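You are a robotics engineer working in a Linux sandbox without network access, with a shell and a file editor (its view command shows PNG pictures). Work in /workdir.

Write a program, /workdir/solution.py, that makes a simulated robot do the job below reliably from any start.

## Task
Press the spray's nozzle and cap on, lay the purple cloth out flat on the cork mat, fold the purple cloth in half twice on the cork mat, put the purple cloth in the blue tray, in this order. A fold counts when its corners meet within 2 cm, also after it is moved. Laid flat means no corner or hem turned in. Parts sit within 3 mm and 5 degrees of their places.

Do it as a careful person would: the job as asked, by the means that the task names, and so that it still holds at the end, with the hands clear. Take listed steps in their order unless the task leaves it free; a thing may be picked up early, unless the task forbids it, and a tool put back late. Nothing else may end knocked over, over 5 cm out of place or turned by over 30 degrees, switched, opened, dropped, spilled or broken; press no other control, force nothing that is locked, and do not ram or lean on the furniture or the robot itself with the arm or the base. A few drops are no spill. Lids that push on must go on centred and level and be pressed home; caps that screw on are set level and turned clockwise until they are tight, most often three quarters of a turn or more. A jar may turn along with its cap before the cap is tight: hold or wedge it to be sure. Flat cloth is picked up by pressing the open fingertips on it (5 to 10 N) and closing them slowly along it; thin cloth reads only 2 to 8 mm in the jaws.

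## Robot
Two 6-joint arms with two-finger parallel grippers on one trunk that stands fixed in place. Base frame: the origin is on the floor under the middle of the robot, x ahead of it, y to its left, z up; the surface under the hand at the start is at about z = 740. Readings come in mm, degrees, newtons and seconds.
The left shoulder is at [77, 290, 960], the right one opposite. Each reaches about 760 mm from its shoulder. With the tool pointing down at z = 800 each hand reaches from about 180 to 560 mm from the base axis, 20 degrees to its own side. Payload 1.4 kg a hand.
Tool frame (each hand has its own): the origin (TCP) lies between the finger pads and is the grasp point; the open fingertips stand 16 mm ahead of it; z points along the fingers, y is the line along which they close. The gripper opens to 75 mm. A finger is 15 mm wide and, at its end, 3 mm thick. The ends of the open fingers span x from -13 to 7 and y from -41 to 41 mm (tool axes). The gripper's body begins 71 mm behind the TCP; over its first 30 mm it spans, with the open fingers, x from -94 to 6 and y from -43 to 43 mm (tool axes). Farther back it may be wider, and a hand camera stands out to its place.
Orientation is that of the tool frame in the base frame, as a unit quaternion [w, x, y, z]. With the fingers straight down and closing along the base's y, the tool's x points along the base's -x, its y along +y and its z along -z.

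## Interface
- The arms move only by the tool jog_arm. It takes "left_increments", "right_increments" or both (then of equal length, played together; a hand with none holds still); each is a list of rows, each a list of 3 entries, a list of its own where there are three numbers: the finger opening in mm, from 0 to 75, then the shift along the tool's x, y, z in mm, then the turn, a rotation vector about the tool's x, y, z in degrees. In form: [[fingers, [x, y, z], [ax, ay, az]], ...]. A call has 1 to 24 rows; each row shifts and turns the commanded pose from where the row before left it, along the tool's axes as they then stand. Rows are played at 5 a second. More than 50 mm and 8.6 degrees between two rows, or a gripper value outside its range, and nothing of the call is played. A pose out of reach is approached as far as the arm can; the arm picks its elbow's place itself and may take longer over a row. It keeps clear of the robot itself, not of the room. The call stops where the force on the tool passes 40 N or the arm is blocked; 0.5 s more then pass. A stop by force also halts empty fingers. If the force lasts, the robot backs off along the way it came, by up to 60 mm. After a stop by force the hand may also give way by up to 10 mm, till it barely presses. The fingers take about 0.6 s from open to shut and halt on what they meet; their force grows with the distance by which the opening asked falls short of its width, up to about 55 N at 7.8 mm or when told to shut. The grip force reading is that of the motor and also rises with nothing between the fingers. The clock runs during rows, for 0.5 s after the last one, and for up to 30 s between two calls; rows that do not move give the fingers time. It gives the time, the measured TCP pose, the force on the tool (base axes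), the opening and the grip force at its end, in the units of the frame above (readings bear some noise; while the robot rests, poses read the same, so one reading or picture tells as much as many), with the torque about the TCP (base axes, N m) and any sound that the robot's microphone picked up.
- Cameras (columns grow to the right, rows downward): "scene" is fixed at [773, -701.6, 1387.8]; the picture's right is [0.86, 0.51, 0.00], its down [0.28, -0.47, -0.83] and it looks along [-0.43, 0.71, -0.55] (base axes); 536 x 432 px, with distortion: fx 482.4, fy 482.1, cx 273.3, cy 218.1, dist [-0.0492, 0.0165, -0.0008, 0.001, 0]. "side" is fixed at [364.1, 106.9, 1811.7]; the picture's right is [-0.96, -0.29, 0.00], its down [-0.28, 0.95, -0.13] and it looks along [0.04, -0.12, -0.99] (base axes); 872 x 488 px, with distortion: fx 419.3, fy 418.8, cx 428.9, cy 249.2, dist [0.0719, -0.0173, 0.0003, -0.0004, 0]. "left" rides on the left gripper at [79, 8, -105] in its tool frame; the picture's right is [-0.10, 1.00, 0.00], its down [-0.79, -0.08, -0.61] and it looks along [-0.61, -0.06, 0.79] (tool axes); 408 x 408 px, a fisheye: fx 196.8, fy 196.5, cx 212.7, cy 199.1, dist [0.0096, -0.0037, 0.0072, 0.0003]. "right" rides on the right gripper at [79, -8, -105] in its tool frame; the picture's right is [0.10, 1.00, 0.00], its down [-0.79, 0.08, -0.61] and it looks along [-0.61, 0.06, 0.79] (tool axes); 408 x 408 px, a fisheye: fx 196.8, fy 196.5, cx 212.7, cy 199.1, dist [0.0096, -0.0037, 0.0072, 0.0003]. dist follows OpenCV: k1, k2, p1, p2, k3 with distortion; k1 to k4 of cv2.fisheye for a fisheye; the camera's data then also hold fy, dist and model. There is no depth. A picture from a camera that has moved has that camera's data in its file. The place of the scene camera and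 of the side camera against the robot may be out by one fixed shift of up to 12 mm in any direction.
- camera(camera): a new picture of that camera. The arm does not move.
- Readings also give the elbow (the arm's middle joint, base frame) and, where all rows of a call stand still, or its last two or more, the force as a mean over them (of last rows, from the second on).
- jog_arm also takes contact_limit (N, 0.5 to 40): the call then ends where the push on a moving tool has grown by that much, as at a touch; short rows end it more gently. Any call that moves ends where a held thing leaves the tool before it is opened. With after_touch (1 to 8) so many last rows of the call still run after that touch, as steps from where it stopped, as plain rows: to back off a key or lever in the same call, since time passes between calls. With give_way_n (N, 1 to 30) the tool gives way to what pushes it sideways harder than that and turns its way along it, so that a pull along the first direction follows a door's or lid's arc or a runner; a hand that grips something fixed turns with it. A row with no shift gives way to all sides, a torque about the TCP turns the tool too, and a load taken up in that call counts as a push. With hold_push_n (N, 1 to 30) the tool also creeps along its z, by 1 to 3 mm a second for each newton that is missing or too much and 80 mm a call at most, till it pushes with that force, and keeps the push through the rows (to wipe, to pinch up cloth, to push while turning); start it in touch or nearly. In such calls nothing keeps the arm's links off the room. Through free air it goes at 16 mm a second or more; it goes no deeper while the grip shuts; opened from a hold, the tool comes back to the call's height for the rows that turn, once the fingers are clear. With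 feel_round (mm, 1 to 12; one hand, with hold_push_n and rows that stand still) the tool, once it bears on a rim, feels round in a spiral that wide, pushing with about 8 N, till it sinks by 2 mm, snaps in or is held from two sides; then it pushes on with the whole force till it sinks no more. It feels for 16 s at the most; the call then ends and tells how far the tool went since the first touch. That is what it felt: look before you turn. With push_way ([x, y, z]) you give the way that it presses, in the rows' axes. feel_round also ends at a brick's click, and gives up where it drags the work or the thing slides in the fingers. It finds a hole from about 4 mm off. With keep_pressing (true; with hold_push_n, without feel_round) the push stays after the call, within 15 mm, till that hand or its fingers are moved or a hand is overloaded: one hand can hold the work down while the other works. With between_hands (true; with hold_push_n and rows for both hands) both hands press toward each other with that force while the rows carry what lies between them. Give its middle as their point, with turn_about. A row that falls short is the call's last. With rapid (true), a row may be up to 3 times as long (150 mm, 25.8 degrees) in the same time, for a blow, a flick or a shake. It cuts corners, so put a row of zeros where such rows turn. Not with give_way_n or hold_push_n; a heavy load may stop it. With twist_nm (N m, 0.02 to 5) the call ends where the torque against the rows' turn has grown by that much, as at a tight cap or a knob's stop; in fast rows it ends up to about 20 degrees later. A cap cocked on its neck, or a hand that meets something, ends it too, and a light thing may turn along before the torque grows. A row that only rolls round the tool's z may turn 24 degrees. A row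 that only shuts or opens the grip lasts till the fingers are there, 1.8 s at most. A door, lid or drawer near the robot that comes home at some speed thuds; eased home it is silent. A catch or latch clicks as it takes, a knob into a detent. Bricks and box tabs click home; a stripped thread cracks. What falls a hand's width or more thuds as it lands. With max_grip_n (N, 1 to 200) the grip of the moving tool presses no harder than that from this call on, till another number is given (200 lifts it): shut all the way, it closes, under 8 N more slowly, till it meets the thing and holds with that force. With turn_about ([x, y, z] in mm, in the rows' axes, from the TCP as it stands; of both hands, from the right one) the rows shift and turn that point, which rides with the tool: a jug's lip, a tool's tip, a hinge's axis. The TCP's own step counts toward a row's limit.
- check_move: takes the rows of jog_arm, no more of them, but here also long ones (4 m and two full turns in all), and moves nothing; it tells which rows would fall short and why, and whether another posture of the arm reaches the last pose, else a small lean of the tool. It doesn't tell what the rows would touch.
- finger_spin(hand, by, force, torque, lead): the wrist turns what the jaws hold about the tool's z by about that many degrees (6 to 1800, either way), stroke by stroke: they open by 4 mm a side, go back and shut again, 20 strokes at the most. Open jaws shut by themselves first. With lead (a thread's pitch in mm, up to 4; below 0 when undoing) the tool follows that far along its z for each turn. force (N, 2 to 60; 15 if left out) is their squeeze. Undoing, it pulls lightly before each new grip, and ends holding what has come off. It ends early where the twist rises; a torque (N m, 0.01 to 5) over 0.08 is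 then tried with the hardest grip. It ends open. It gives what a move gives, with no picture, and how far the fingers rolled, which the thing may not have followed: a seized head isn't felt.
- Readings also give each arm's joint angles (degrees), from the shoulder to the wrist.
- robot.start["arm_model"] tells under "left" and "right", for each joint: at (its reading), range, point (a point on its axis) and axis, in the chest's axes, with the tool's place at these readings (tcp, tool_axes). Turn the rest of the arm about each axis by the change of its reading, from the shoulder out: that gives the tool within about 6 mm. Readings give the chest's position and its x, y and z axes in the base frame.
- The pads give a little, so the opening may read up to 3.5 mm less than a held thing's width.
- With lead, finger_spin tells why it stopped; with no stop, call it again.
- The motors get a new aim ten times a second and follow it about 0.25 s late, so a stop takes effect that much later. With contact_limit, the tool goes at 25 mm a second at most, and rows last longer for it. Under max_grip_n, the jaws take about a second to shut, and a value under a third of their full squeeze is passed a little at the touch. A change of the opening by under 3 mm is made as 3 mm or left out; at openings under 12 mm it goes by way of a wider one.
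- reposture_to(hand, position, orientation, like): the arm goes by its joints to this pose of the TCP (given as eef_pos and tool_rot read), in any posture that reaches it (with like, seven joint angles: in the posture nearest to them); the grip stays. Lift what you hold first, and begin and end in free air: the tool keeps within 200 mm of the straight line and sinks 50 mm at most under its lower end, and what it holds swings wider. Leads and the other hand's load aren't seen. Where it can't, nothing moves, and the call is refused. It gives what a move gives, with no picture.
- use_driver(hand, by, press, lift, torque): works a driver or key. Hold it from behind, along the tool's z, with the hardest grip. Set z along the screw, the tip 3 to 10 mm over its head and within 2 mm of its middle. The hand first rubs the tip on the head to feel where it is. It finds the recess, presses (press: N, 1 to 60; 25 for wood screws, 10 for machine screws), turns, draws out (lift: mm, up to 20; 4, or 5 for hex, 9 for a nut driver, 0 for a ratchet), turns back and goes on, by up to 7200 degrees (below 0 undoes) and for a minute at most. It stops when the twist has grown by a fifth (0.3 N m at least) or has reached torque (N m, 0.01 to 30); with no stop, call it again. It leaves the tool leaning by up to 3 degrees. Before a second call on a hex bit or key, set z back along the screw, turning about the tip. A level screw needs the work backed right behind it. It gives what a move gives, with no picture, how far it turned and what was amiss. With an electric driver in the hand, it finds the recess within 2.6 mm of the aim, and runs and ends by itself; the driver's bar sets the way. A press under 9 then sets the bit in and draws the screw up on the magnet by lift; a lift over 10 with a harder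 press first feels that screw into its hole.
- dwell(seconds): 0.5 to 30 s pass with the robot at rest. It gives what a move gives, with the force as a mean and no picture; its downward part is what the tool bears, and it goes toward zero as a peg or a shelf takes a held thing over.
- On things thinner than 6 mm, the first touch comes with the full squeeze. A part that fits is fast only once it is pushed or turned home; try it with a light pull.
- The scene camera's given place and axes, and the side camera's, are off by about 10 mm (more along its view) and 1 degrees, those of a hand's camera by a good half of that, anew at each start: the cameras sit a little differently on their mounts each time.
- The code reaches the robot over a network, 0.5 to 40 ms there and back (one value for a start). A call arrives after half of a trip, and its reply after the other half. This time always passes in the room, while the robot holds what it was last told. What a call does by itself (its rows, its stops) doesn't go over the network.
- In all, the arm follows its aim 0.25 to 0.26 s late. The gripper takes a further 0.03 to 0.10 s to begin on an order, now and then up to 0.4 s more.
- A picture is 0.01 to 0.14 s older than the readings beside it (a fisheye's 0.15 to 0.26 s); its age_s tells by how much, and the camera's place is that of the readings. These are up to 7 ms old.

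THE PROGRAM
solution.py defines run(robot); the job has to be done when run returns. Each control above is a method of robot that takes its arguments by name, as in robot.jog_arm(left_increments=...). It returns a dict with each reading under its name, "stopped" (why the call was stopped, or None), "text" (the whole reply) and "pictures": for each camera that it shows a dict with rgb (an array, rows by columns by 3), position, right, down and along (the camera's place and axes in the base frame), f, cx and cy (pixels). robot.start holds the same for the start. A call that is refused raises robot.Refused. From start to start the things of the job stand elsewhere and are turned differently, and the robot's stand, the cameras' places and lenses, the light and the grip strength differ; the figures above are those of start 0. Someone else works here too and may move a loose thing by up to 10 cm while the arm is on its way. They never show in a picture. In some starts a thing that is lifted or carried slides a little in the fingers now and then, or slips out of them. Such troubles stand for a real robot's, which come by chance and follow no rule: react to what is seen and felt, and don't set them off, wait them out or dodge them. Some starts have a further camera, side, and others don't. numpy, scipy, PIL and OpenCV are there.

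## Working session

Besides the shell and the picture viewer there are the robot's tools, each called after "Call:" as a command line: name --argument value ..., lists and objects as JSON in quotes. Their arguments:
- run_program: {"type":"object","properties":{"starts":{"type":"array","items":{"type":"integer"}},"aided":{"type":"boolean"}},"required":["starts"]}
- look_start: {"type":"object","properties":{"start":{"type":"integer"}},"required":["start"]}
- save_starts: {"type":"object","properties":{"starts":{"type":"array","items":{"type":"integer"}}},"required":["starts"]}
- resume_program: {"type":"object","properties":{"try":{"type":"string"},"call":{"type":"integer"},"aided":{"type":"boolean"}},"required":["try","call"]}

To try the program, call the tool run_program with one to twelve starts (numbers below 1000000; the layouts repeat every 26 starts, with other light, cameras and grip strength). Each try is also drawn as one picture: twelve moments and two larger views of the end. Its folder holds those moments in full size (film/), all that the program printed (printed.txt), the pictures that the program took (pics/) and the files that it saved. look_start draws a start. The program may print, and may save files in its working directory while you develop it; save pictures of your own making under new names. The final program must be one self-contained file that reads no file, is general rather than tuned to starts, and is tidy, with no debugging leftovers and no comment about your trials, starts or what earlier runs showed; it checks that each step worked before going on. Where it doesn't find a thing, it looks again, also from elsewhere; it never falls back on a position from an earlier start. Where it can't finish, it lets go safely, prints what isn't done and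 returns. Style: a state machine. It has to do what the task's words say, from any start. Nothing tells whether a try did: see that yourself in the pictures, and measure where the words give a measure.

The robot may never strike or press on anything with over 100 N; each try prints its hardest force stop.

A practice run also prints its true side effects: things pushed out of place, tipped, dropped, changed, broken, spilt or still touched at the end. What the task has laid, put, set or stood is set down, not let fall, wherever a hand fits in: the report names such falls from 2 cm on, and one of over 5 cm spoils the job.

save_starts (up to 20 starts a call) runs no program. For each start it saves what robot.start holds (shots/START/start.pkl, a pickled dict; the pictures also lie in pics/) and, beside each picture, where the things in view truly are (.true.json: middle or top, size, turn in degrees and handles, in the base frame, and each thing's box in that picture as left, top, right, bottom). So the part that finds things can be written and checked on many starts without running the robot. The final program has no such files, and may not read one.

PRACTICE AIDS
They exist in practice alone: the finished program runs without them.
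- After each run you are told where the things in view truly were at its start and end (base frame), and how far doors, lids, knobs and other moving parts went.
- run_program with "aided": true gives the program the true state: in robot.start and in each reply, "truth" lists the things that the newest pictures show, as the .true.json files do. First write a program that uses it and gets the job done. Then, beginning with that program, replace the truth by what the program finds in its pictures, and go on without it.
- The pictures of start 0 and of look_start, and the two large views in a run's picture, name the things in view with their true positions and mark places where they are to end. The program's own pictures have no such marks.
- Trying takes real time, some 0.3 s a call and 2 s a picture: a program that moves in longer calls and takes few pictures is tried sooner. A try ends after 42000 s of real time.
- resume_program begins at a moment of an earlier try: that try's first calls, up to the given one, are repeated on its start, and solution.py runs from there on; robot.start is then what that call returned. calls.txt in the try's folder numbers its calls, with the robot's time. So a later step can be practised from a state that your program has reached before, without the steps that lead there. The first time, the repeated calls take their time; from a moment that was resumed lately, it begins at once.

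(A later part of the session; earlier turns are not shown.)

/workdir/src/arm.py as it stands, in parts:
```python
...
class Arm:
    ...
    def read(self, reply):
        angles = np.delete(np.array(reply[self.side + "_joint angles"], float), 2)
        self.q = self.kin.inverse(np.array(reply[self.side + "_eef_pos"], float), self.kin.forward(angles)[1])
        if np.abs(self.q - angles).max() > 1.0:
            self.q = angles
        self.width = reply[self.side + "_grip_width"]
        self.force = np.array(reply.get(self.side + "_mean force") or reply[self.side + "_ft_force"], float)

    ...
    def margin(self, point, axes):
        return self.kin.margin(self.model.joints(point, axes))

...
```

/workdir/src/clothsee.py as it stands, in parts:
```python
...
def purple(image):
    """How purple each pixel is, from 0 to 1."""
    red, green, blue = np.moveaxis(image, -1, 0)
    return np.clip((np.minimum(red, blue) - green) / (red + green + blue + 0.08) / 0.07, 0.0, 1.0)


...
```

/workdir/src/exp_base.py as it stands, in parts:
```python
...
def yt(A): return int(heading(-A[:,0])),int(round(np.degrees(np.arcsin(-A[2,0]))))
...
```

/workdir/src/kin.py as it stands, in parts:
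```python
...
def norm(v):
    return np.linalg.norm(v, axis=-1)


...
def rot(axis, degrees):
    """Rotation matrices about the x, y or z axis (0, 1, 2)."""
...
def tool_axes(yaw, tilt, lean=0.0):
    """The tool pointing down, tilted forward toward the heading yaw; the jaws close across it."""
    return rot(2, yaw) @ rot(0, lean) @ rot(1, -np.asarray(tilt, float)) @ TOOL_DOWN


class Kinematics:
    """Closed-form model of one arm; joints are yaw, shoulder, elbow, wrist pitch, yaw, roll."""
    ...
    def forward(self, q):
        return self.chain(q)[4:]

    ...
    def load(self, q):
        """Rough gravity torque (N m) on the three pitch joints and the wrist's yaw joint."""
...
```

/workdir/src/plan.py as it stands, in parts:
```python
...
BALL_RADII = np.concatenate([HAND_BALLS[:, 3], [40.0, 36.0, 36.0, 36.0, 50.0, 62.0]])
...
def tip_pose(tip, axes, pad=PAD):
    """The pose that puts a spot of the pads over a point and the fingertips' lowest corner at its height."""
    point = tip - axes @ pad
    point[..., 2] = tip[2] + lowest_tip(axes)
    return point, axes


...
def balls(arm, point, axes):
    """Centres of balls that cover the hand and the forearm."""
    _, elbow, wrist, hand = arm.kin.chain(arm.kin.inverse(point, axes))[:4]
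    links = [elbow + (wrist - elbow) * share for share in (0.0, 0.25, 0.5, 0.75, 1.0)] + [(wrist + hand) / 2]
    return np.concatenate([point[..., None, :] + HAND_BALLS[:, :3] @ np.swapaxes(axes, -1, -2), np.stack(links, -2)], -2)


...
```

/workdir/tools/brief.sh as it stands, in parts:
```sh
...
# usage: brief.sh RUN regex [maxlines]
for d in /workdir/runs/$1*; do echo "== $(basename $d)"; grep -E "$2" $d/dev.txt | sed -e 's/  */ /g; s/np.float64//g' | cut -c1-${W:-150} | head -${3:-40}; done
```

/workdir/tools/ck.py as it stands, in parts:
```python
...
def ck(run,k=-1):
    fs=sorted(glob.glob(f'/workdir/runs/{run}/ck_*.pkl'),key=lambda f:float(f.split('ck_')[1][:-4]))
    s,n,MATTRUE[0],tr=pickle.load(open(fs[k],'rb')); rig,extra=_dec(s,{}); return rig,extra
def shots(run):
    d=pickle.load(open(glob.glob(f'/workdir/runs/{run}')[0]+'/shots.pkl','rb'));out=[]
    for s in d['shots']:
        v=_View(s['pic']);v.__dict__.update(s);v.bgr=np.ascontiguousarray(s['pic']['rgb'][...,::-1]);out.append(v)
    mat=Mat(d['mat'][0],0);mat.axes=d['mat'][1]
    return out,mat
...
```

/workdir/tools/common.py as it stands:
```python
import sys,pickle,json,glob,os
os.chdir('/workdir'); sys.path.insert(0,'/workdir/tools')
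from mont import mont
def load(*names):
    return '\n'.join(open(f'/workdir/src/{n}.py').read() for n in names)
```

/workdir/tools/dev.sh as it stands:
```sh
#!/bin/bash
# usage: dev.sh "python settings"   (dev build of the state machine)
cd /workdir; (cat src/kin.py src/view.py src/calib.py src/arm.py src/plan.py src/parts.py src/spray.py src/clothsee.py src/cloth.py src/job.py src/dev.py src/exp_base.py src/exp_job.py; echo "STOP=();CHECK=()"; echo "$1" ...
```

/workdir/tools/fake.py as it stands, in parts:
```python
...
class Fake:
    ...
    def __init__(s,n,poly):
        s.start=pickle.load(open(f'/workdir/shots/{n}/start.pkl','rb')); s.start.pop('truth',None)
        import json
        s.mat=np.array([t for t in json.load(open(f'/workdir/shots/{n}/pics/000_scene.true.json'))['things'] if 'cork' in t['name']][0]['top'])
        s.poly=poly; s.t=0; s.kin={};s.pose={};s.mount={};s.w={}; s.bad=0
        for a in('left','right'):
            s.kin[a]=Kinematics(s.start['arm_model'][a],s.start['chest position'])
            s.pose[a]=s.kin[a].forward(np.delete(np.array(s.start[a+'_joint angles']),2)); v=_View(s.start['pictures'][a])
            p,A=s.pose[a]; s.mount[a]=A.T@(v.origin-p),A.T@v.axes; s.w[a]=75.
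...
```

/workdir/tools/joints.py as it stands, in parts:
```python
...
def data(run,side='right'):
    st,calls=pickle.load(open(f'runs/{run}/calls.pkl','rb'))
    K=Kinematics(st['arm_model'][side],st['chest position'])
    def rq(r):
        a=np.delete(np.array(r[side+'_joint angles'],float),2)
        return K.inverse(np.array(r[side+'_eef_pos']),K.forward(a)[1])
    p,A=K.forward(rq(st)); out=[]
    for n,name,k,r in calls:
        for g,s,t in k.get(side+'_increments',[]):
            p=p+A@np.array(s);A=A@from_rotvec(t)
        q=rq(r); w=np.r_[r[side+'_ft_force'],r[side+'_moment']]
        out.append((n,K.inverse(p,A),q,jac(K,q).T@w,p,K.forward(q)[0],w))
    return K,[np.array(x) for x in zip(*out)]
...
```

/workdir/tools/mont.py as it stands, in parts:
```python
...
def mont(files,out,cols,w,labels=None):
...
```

View /workdir/view/a.png

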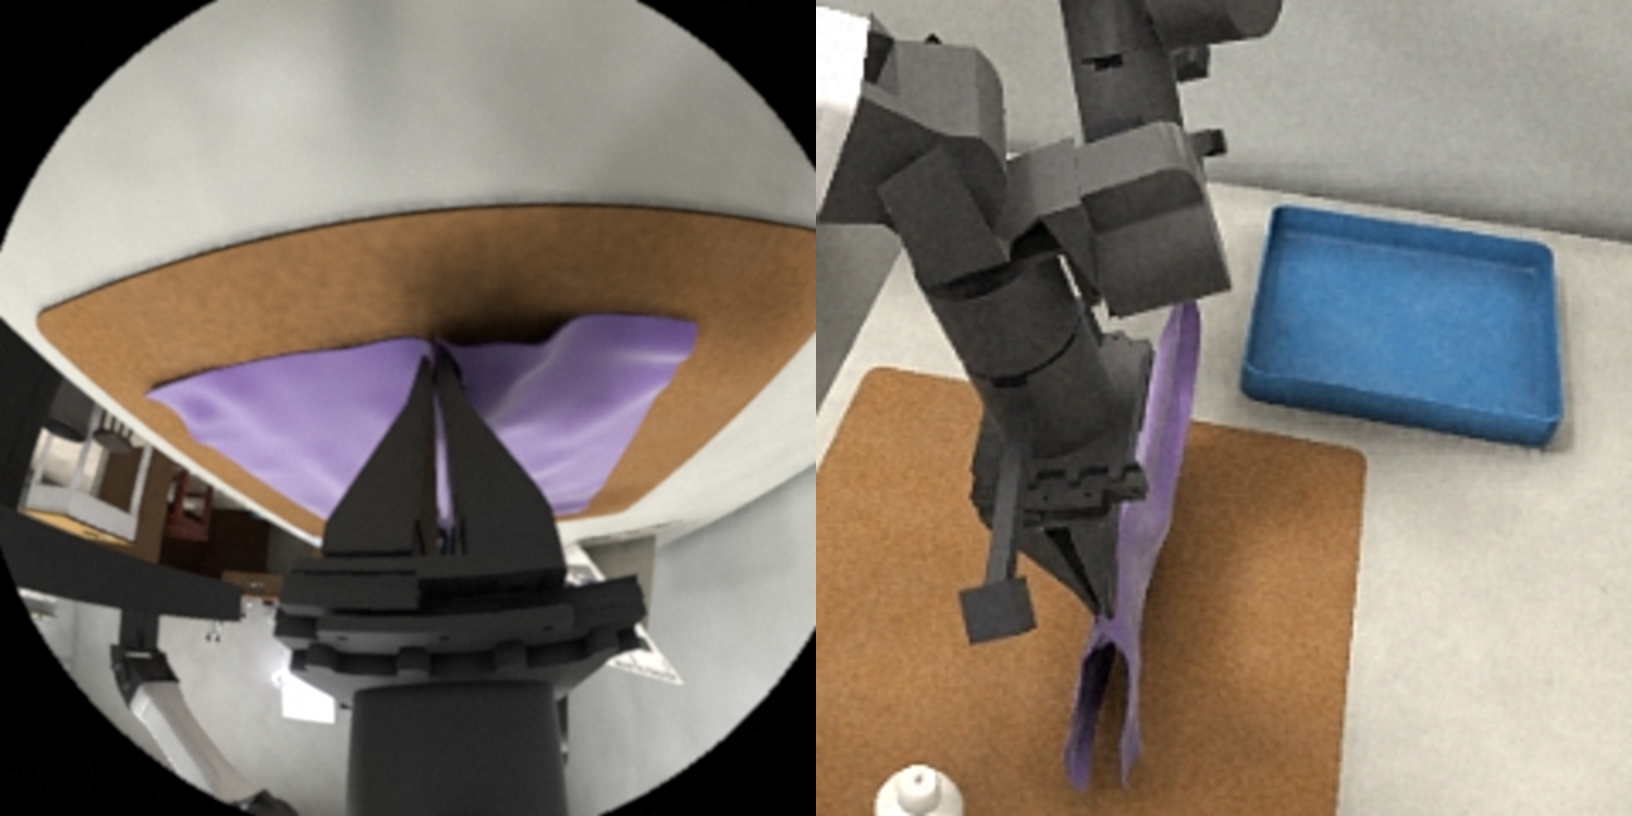

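```bash
cd /workdir && cat > /tmp/a.py <<'E'
exec(open('/workdir/tools/ck.py').read())
S,mat=shots('026_start3')
ims=[]
for v in S:
    if v.fisheye and v.n in range(60,200):
        if v.origin[2]<935:
            pm=purple(v.image)>0.5
            ys,xs=np.nonzero(pm[:300])
            ims.append((v.n,v))
print([n for n,v in ims])
out=[]
for n,v in ims[:6]:
    g=v.bgr[70:290,94:314].astype(np.float32); g=cv2.resize(g,None,fx=2.7,fy=2.7,interpolation=cv2.INTER_CUBIC)
    g=np.clip((g-cv2.GaussianBlur(g,(0,0),25))*2.5+140,0,255).astype(np.uint8); out.append(g)
mont(out,'view/a.png',3,590,[str(n) for n,v in ims[:6]])
E
python3 /tmp/a.py
```

```text
Traceback (most recent call last):
  File "/tmp/a.py", line 1, in <module>
    exec(open('/workdir/tools/ck.py').read())
    ~~~~^^^^^^^^^^^^^^^^^^^^^^^^^^^^^^^^^^^^^
  File "<string>", line 1, in <module>
ModuleNotFoundError: No module named 'common'
```

View /workdir/view/a.png

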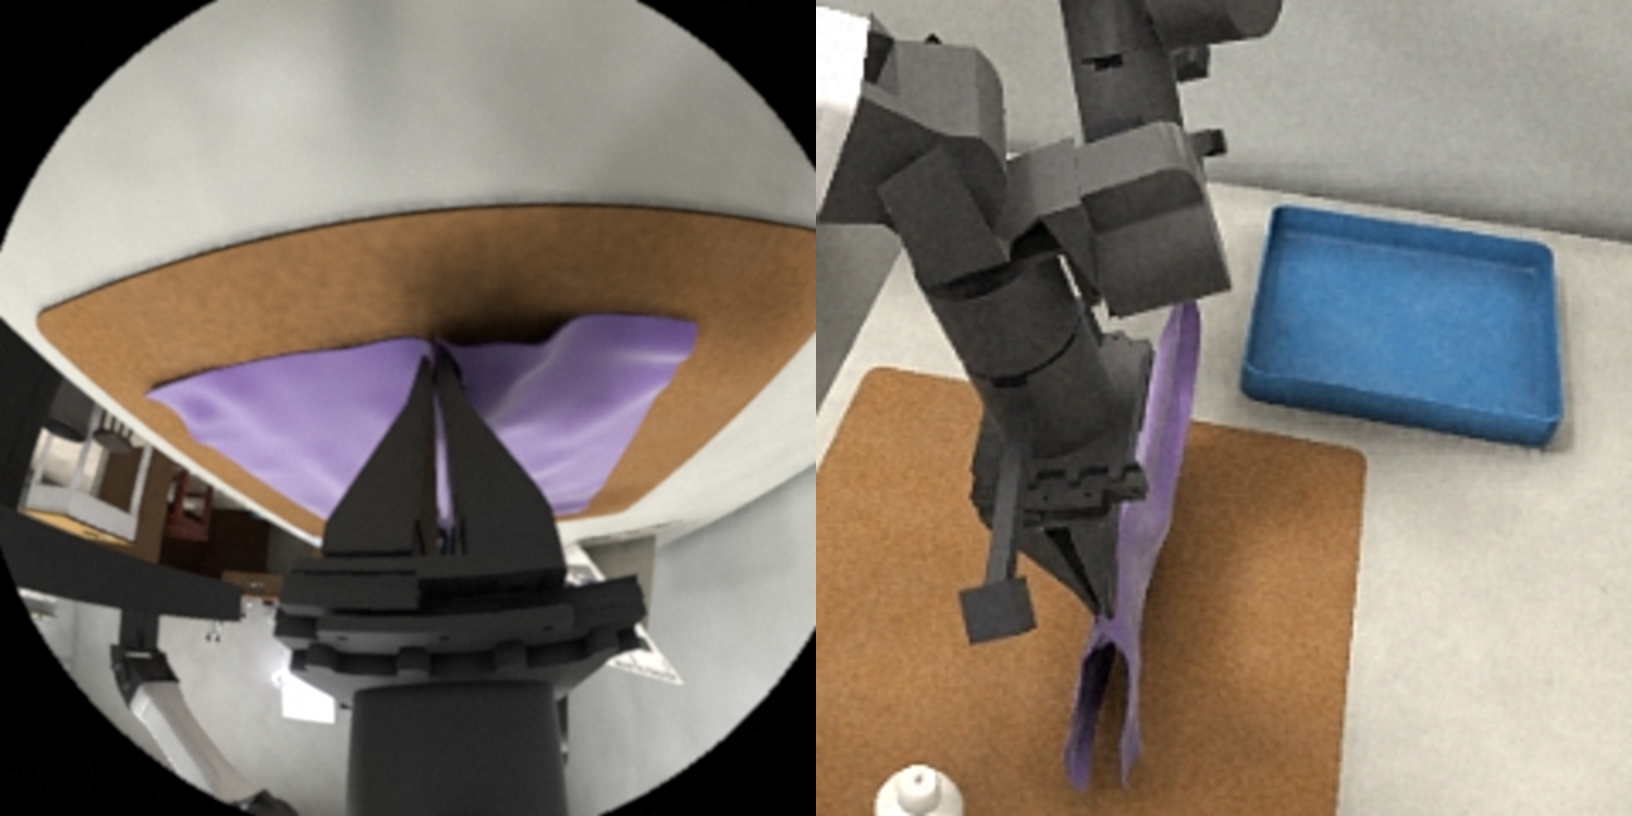

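```bash
cd /workdir && PYTHONPATH=tools python3 /tmp/a.py
```

```text
Traceback (most recent call last):
  File "/tmp/a.py", line 1, in <module>
    exec(open('/workdir/tools/ck.py').read())
    ~~~~^^^^^^^^^^^^^^^^^^^^^^^^^^^^^^^^^^^^^
  File "<string>", line 1, in <module>
  File "/workdir/tools/common.py", line 3, in <module>
    from mont import mont
  File "/workdir/tools/mont.py", line 1, in <module>
    import sys,cv2,numpy as np
ModuleNotFoundError: No module named 'cv2'
```

```bash
cd /workdir && cat > tools/py <<'E'
#!/bin/bash
cd /workdir; PYTHONPATH=/workdir/tools:$PYTHONPATH python3 "$@"
E
chmod +x tools/py; tools/py /tmp/a.py
```

```text
[61, 78, 80, 112, 114, 144, 146, 172, 174]
```

View /workdir/view/a.png

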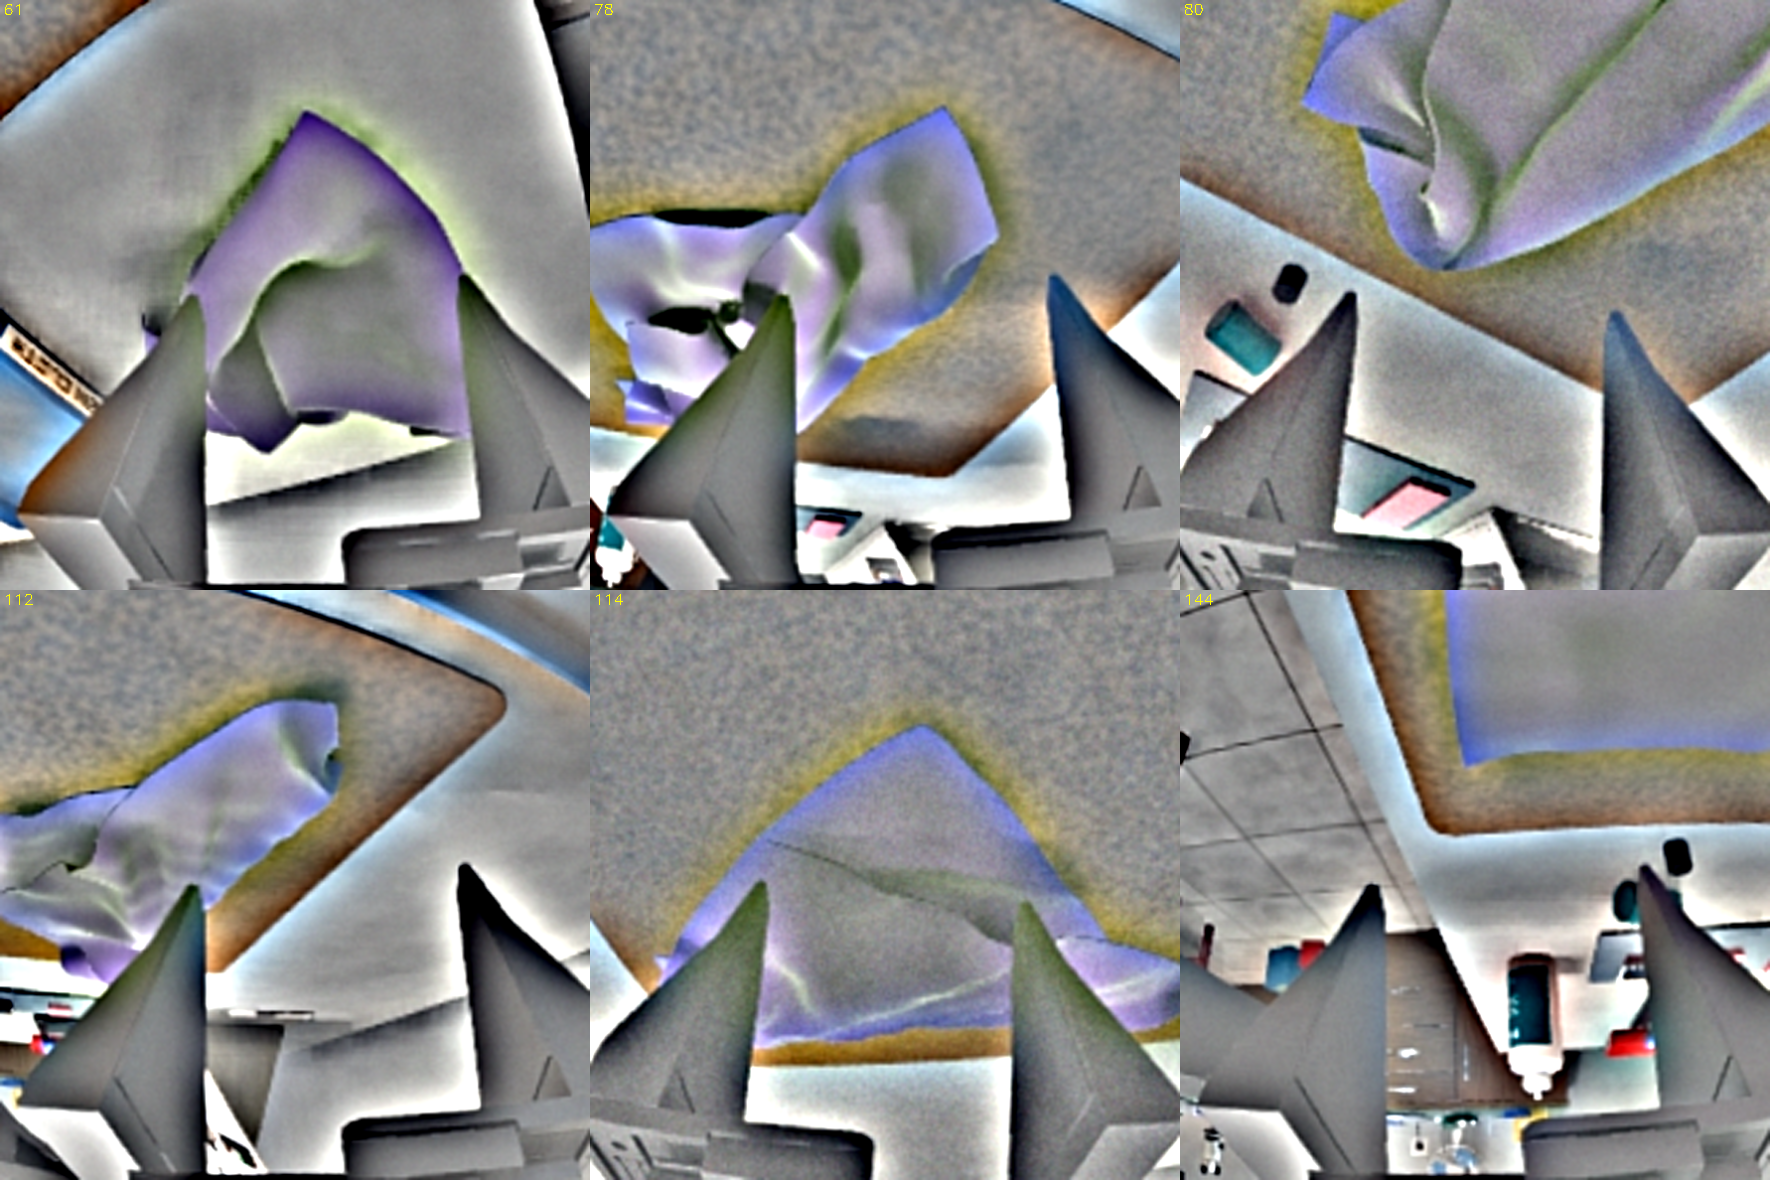

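```bash
cd /workdir && cat > /tmp/a.py <<'E'
import json,glob,numpy as np
R=[]
for n in range(26):
    d={}
    for f in glob.glob(f'shots/{n}/pics/*.true.json'):
        for t in json.load(open(f))['things']: d[t['name']]=t
    m=np.array(d['cork mat']['top']); b=np.array(d['screen spray bottle']['centre'])-m; t=np.array(d['blue tray']['top'])
    R.append(f"{n}:m{m[:2].astype(int).tolist()}b{b[:2].astype(int).tolist()}t{(t-m)[:2].astype(int).tolist()}")
print(' '.join(R).replace(', ',','))
E
tools/py /tmp/a.py; sed -n 1,75p src/parts.py
```

```text
# ---------------------------------------------------------------- seeing the spray's parts

def teal(image):
    """How far green and blue stand above red, and the pixels of the label's and cap's colour."""
    red, green, blue = np.moveaxis(image, -1, 0)
    rise = np.minimum(green, blue) - red
    return rise, (rise > 0.27 * green + 0.012) & (np.abs(blue - green) < 0.6 * rise)


def black(image):
    """How dark each pixel is, and the pixels of the nozzle's colour."""
    return -0.35 * np.minimum(image[..., 0], 1.0), (image.max(-1) < 0.42) & (np.ptp(image, axis=-1) < 0.12)


def at_pixels(image, pixels):
    pixels = pixels.astype(np.float32).reshape(-1, pixels.shape[-2], 2)
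    return cv2.remap(image.astype(np.float32), pixels[..., 0], pixels[..., 1], cv2.INTER_CUBIC, borderMode=cv2.BORDER_REPLICATE)


class Cylinder:
    """A round part of one colour, fitted to its outline in any number of views."""

    solid = True

    def __init__(self, centre, axis=UP):
        self.centre, self.axis = np.array(centre, float), axis

    def contour(self, view):
        """Points on the outline, with their outward normals and lengths in the picture."""
        height = (view.origin - self.centre) @ self.axis
        eye = view.origin - self.centre - height * self.axis
        edge, half = np.arccos(self.radius / max(norm(eye), self.radius)), self.length / 2
        upper = 2 * np.pi - edge if self.solid and height > half else -edge
        lower = edge - 2 * np.pi if self.solid and height < -half else edge
        legs = [(edge, -half, edge, half), (edge, half, upper, half), (-edge, half, -edge, -half), (-edge, -half, lower, -half)]
        angle, offset = np.vstack([np.linspace(leg[:2], leg[2:], 16, endpoint=False) for leg in legs]).T[..., None]
        points = self.centre + offset * self.axis + self.radius * (
            np.cos(angle) * unit(eye) + np.sin(angle) * np.cross(self.axis, unit(eye)))
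        pixels = view.project(points)
        normals = (np.roll(pixels, -1, 0) - np.roll(pixels, 1, 0))[:, ::-1] * [0.5, -0.5]
        return points, unit(normals) * np.sign((normals * (pixels - pixels.mean(0))).sum()), norm(normals)

    def scale(self, view):
        return view.focal[0] / norm(self.centre - view.origin)

    def scores(self, view, contrast, shifts, step):
        """How well the outline lies on the colour's edge, for each shift of the part."""
        points, normals, lengths = self.contour(view)
        pixels, reach = view.project(points + shifts[:, None]), 0.8 + step * self.scale(view)
        rise = sum(at_pixels(contrast, pixels - gap * normals) - at_pixels(contrast, pixels + gap * normals)
                   for gap in (reach, 0.45 * reach))
        return np.tanh(np.maximum(rise, 0.0) / 0.5) @ lengths

    def fit(self, views, steps=(1.0, 0.3, 0.1), ways=np.eye(3)[:2]):
        """Slide the part along some ways, and turn it if it lies on its side, till its outline fits the views."""
        contrasts = [self.colour(view.image)[0] for view in views]
        grid = (np.indices([9] * len(ways)).reshape(len(ways), -1).T - 4) @ np.array(ways)
        grid = grid[np.argsort(norm(grid))]
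        for step in steps:
            turns = [0.0] if self.upright else vec(0, -1, 1, -2, 2, -3, 3) * (25.0 if step > 3.0 else 3.0 * step)
            tried = [type(self)(self.centre, rot(2, turn) @ self.axis) for turn in turns]
            scores = np.array([sum(part.scores(view, contrast, grid * step, step) for view, contrast in zip(views, contrasts))
                               for part in tried])
            turn, shift = np.unravel_index(scores.argmax(), scores.shape)
            self.centre, self.axis, self.score = self.centre + grid[shift] * step, tried[turn].axis, scores.max()
        return self

    def agreement(self, view):
        """The share of the outline that has the part's colour inside it and an edge on it."""
        points, normals, lengths = self.contour(view)
        contrast, mask = self.colour(view.image)
        pixels, gap = view.project(points), 1.0 + 0.8 * self.scale(view)
        inside, outside = pixels - gap * normals, pixels + gap * normalsTraceback (most recent call last):
  File "/tmp/a.py", line 7, in <module>
    m=np.array(d['cork mat']['top']); b=np.array(d['screen spray bottle']['centre'])-m; t=np.array(d['blue tray']['top'])
                                                                                                   ~~~~~~~~~~~~~~^^^^^^^
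KeyError: 'top'
```

```bash
cd /workdir && sed -i "s/for t in json.load(open(f))\['things'\]: d\[t\['name'\]\]=t/for t in json.load(open(f))['things']: d[t['name']]={**d.get(t['name'],{}),**t}/; s/np.array(d\['blue tray'\]\['top'\])/np.array(d['blue tray'].get('top') or d['blue tray']['centre'])/" /tmp/a.py; tools/py /tmp/a.py; sed -n 76,182p src/parts.py | grep -n -A4 "def post"
```

```text
0:m[438,-20]b[48,-225]t[195,330] 1:m[538,-70]b[-50,-226]t[195,330] 2:m[388,-20]b[-92,-262]t[195,330] 3:m[488,-20]b[-136,-387]t[195,330] 4:m[538,-70]b[-23,-213]t[195,330] 5:m[488,-20]b[-57,-252]t[195,330] 6:m[438,-70]b[161,-239]t[195,330] 7:m[438,-20]b[67,-276]t[195,330] 8:m[438,-70]b[-17,-241]t[195,330] 9:m[538,-70]b[-127,-332]t[195,330] 10:m[538,-20]b[-76,-257]t[195,330] 11:m[488,-20]b[105,-256]t[195,330] 12:m[488,-20]b[-67,-266]t[195,330] 13:m[488,-70]b[-5,-270]t[195,330] 14:m[538,-70]b[-129,-280]t[195,330] 15:m[438,-70]b[70,-246]t[195,330] 16:m[488,-20]b[-63,-241]t[195,330] 17:m[538,-70]b[-128,-289]t[195,330] 18:m[438,30]b[111,-221]t[195,330] 19:m[488,-70]b[184,-250]t[195,330] 20:m[438,30]b[49,-268]t[195,330] 21:m[538,-70]b[-79,-282]t[195,330] 22:m[538,-70]b[-109,-286]t[195,330] 23:m[488,-20]b[163,-245]t[195,330] 24:m[488,-20]b[3,-262]t[195,330] 25:m[488,-20]b[81,-238]t[195,330]
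14:    def post(self):
15-        radius = self.radius if self.upright else np.hypot(self.radius, self.length / 2)
16-        return self.centre, radius, self.centre[2] + self.height
17-
18-    @classmethod
--
58:    def post(self):
59-        return self.centre, self.radius + 1.0, self.foot[2] + 132.0
60-
61-    def orient(self, views):
62-        """Find the way that the label faces."""
```

```bash
cd /workdir && grep -h "TEXT" runs/026*/dev.txt | sed -e 's/^\[[0-9]*\] //; s/[0-9.]\+/N/g' | cut -c1-170 | sort | uniq -c | sort -rn | head -8; cat > /tmp/a.py <<'E'
exec(open('/workdir/tools/ck.py').read())
import re
for run in sorted(glob.glob('runs/026*')):
    start,calls=pickle.load(open(run+'/calls.pkl','rb')); C={c[0]:c for c in calls}
    class A: pass
    arms=[]
    for s in('left','right'):
        a=A(); a.kin=Kinematics(start['arm_model'][s],start['chest position']); a.side=s; arms.append(a)
    for l in open(run+'/dev.txt'):
        if 'other arm' in l:
            n=int(l[1:l.index(']')]); r=C[n][3]
            P=[a.kin.forward(np.delete(np.array(r[a.side+'_joint angles']),2)) for a in arms]
            B=[balls(a,*p) for a,p in zip(arms,P)]
            D=norm(B[0][:,None]-B[1])-BALL_RADII[:,None]-BALL_RADII
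            print(run[-7:],n,'gap',D.min().round(),np.unravel_index(D.argmin(),D.shape),[(p[0].round().tolist(),yt(p[1])) for p in P],l[l.index('TEXT')+5:][:70].strip())
E
tools/py /tmp/a.py | sed 's/np.int64//g; s/\.0//g'
```

```text
     13 TEXT right hand out of reach, approached as far as the arm can: row N (row N: the arm would meet the other arm; short by N mm and N degrees)
      6 TEXT left hand out of reach, approached as far as the arm can: row N (row N: the arm would meet the other arm; short by N mm and N degrees)
_start0 199 gap 15 ((13), (17)) [([362, -99, 890], (-27, 26)), ([543, -147, 895], (-8, 17))] left hand out of reach, approached as far as the arm can: row 9 (row 9
_start0 200 gap 11 ((2), (15)) [([362, -118, 875], (-27, 29)), ([548, -140, 892], (-12, 17))] right hand out of reach, approached as far as the arm can: row 1 (row
_start0 208 gap 43 ((13), (16)) [([360, -133, 864], (-21, 43)), ([565, -132, 854], (-17, 19))] right hand out of reach, approached as far as the arm can: row 4 (rowTraceback (most recent call last):
  File "/tmp/a.py", line 15, in <module>
    print(run[-7:],n,'gap',D.min().round(),np.unravel_index(D.argmin(),D.shape),[(p[0].round().tolist(),yt(p[1])) for p in P],l[l.index('TEXT')+5:][:70].strip())
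                                                                                                                                ~~~~~~~^^^^^^^^
ValueError: substring not found
```

```bash
cd /workdir && sed -i "s/if 'other arm' in l:/if 'other arm' in l and 'TEXT' in l:/; s/l\[l.index('TEXT')+5:\]\[:70\].strip()/l.split('TEXT')[1][:3],re.findall(r'row[s 0-9,-]*|short by.*',l)[::2]/" /tmp/a.py; tools/py /tmp/a.py | sed 's/np.int64//g; s/\.0//g'; grep -h "STOP" runs/026*/dev.txt | cut -c1-200
```

```text
_start0 199 gap 15 ((13), (17)) [([362, -99, 890], (-27, 26)), ([543, -147, 895], (-8, 17))]  le ['row 9 ', 'short by 4 mm and 0 degrees)']
_start0 200 gap 11 ((2), (15)) [([362, -118, 875], (-27, 29)), ([548, -140, 892], (-12, 17))]  ri ['row 1 ', 'short by 21 mm and 2 degrees)']
_start0 208 gap 43 ((13), (16)) [([360, -133, 864], (-21, 43)), ([565, -132, 854], (-17, 19))]  ri ['row 4 ', 'short by 8 mm and 0 degrees)']
_start0 215 gap 46 ((13), (16)) [([352, -130, 858], (-22, 42)), ([560, -134, 851], (-17, 18))]  ri ['row 1 ', 'short by 4 mm and 0 degrees)']
_start2 69 gap 11 ((13), (1)) [([368, -150, 850], (-45, 21)), ([295, -248, 1029], (11, 9))]  le ['row 1 ', 'short by 28 mm and 2 degrees)']
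_start2 74 gap 11 ((13), (1)) [([368, -149, 849], (-45, 21)), ([295, -248, 1029], (11, 9))]  le ['row 1 ', 'short by 25 mm and 2 degrees)']
_start2 74 gap 11 ((13), (1)) [([368, -149, 849], (-45, 21)), ([295, -248, 1029], (11, 9))]  ri ['row 1 ', 'short by 7 mm and 3 degrees)']
_start2 75 gap 33 ((13), (1)) [([358, -115, 844], (-49, 18)), ([295, -246, 1025], (12, 9))]  ri ['row 1 ', 'short by 14 mm and 5 degrees)']
_start2 153 gap 15 ((2), (21)) [([317, 112, 859], (-42, 22)), ([510, 122, 827], (37, 39))]  le ['row 2 ', 'short by 5 mm and 0 degrees)']
start22 165 gap 17 ((13), (17)) [([401, -128, 892], (-14, 34)), ([639, -151, 871], (15, 36))]  le ['row 9 ', 'short by 21 mm and 1 degrees)']
start22 165 gap 17 ((13), (17)) [([401, -128, 892], (-14, 34)), ([639, -151, 871], (15, 36))]  ri ['row 9 ', 'short by 10 mm and 1 degrees)']
start22 166 gap 16 ((13), (17)) [([402, -136, 867], (-14, 35)), ([641, -151, 867], (15, 36))]  ri ['row 1 ', 'short by 17 mm and 0 degrees)']
start22 174 gap 35 ((13), (17)) [([409, -147, 849], (-7, 44)), ([653, -137, 828], (12, 39))]  le ['row 4 ', 'short by 5 mm and 1 degrees)']
start22 175 gap 35 ((13), (17)) [([406, -147, 850], (-7, 43)), ([654, -137, 829], (12, 39))]  ri ['row 1 ', 'short by 4 mm and 0 degrees)']
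start22 176 gap 38 ((13), (17)) [([400, -145, 849], (-7, 43)), ([653, -138, 829], (12, 39))]  ri ['row 1 ', 'short by 4 mm and 0 degrees)']
start22 177 gap 40 ((13), (17)) [([395, -145, 847], (-8, 43)), ([653, -138, 829], (12, 39))]  ri ['row 1 ', 'short by 4 mm and 0 degrees)']
start22 178 gap 42 ((13), (17)) [([391, -144, 847], (-7, 42)), ([652, -138, 829], (12, 39))]  ri ['row 1 ', 'short by 4 mm and 0 degrees)']
start22 179 gap 44 ((13), (16)) [([388, -144, 848], (-7, 43)), ([652, -138, 830], (12, 38))]  ri ['row 1 ', 'short by 3 mm and 0 degrees)']
_start4 143 gap 14 ((13), (18)) [([401, -180, 868], (-67, 36)), ([639, -166, 867], (11, 34))]  ri ['row 9 ', 'short by 7 mm and 1 degrees)']
[209] STOP jog_arm stopped in row 2 (left hand): the arm was blocked (arm near the other arm); the commanded pose is now the measured one
[210] STOP jog_arm stopped in row 1 (left hand): the arm was blocked (arm near the other arm); the commanded pose is now the measured one
[211] STOP jog_arm stopped in row 1 (left hand): the arm was blocked (arm near the other arm); the commanded pose is now the measured one
[212] STOP jog_arm stopped in row 2 (left hand): the arm was blocked (arm near the other arm); the commanded pose is now the measured one
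[213] STOP jog_arm stopped in row 2 (left hand): the arm was blocked (arm near the other arm); the commanded pose is now the measured one
[214] STOP jog_arm stopped in row 2 (left hand): the arm was blocked (arm near the other arm); the commanded pose is now the measured one
[216] STOP jog_arm stopped in row 2 (left hand): the arm was blocked (arm near the other arm); the commanded pose is now the measured one
[74] STOP jog_arm stopped in row 1 (left hand): the arm was blocked (arm near the other arm); the commanded pose is now the measured one
```

```bash
cd /workdir && cat > /tmp/a.py <<'E'
exec(open('/workdir/tools/ck.py').read())
rig,_=ck('026_start4'); arm=rig.left
for z in (756,790,830,870):
  for yaw in (90,-90):
    row=[]
    for lean in (15,30,45,60,75,90):
        A=rot(1,-lean)@tool_axes(yaw,0)
        xs=np.arange(500,860,2.); P,_=tip_pose(np.column_stack([xs,0*xs+280,0*xs+z]),np.tile(A,(len(xs),1,1)))
        ok=arm.margin(P,np.tile(A,(len(xs),1,1)))>3
        B=balls(arm,P,np.tile(A,(len(xs),1,1))); low=(B[...,2]-BALL_RADII).min(-1)
        row.append(f'{lean}:{xs[ok].max() if ok.any() else 0:.0f}({low[ok][-1]-740 if ok.any() else 0:.0f})')
    print(z,yaw,*row)
E
tools/py /tmp/a.py
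```

```text
Traceback (most recent call last):
  File "/tmp/a.py", line 8, in <module>
    xs=np.arange(500,860,2.); P,_=tip_pose(np.column_stack([xs,0*xs+280,0*xs+z]),np.tile(A,(len(xs),1,1)))
                                  ~~~~~~~~^^^^^^^^^^^^^^^^^^^^^^^^^^^^^^^^^^^^^^^^^^^^^^^^^^^^^^^^^^^^^^^^
  File "<string>", line 651, in tip_pose
ValueError: operands could not be broadcast together with shapes (3,) (180,) 
```

```bash
cd /workdir && sed -i 's/point\[..., 2\] = tip\[2\] + lowest_tip(axes)/point[..., 2] = tip[..., 2] + lowest_tip(axes)/' src/plan.py && tools/dev.sh "" && tools/py /tmp/a.py
```

```text
756 90 15:640(36) 30:704(28) 45:756(17) 60:792(3) 75:806(-37) 90:792(-74)
756 -90 15:634(36) 30:698(28) 45:750(17) 60:786(3) 75:800(-37) 90:784(-74)
790 90 15:636(70) 30:700(62) 45:756(51) 60:796(37) 75:814(-3) 90:804(-40)
790 -90 15:630(70) 30:694(62) 45:750(51) 60:790(37) 75:808(-3) 90:798(-40)
830 90 15:628(110) 30:694(102) 45:754(91) 60:798(77) 75:820(37) 90:816(0)
830 -90 15:620(110) 30:688(102) 45:748(91) 60:792(77) 75:814(37) 90:810(0)
870 90 15:616(150) 30:686(142) 45:748(131) 60:796(117) 75:822(77) 90:824(40)
870 -90 15:610(150) 30:678(142) 45:742(131) 60:790(117) 75:818(77) 90:818(40)
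```

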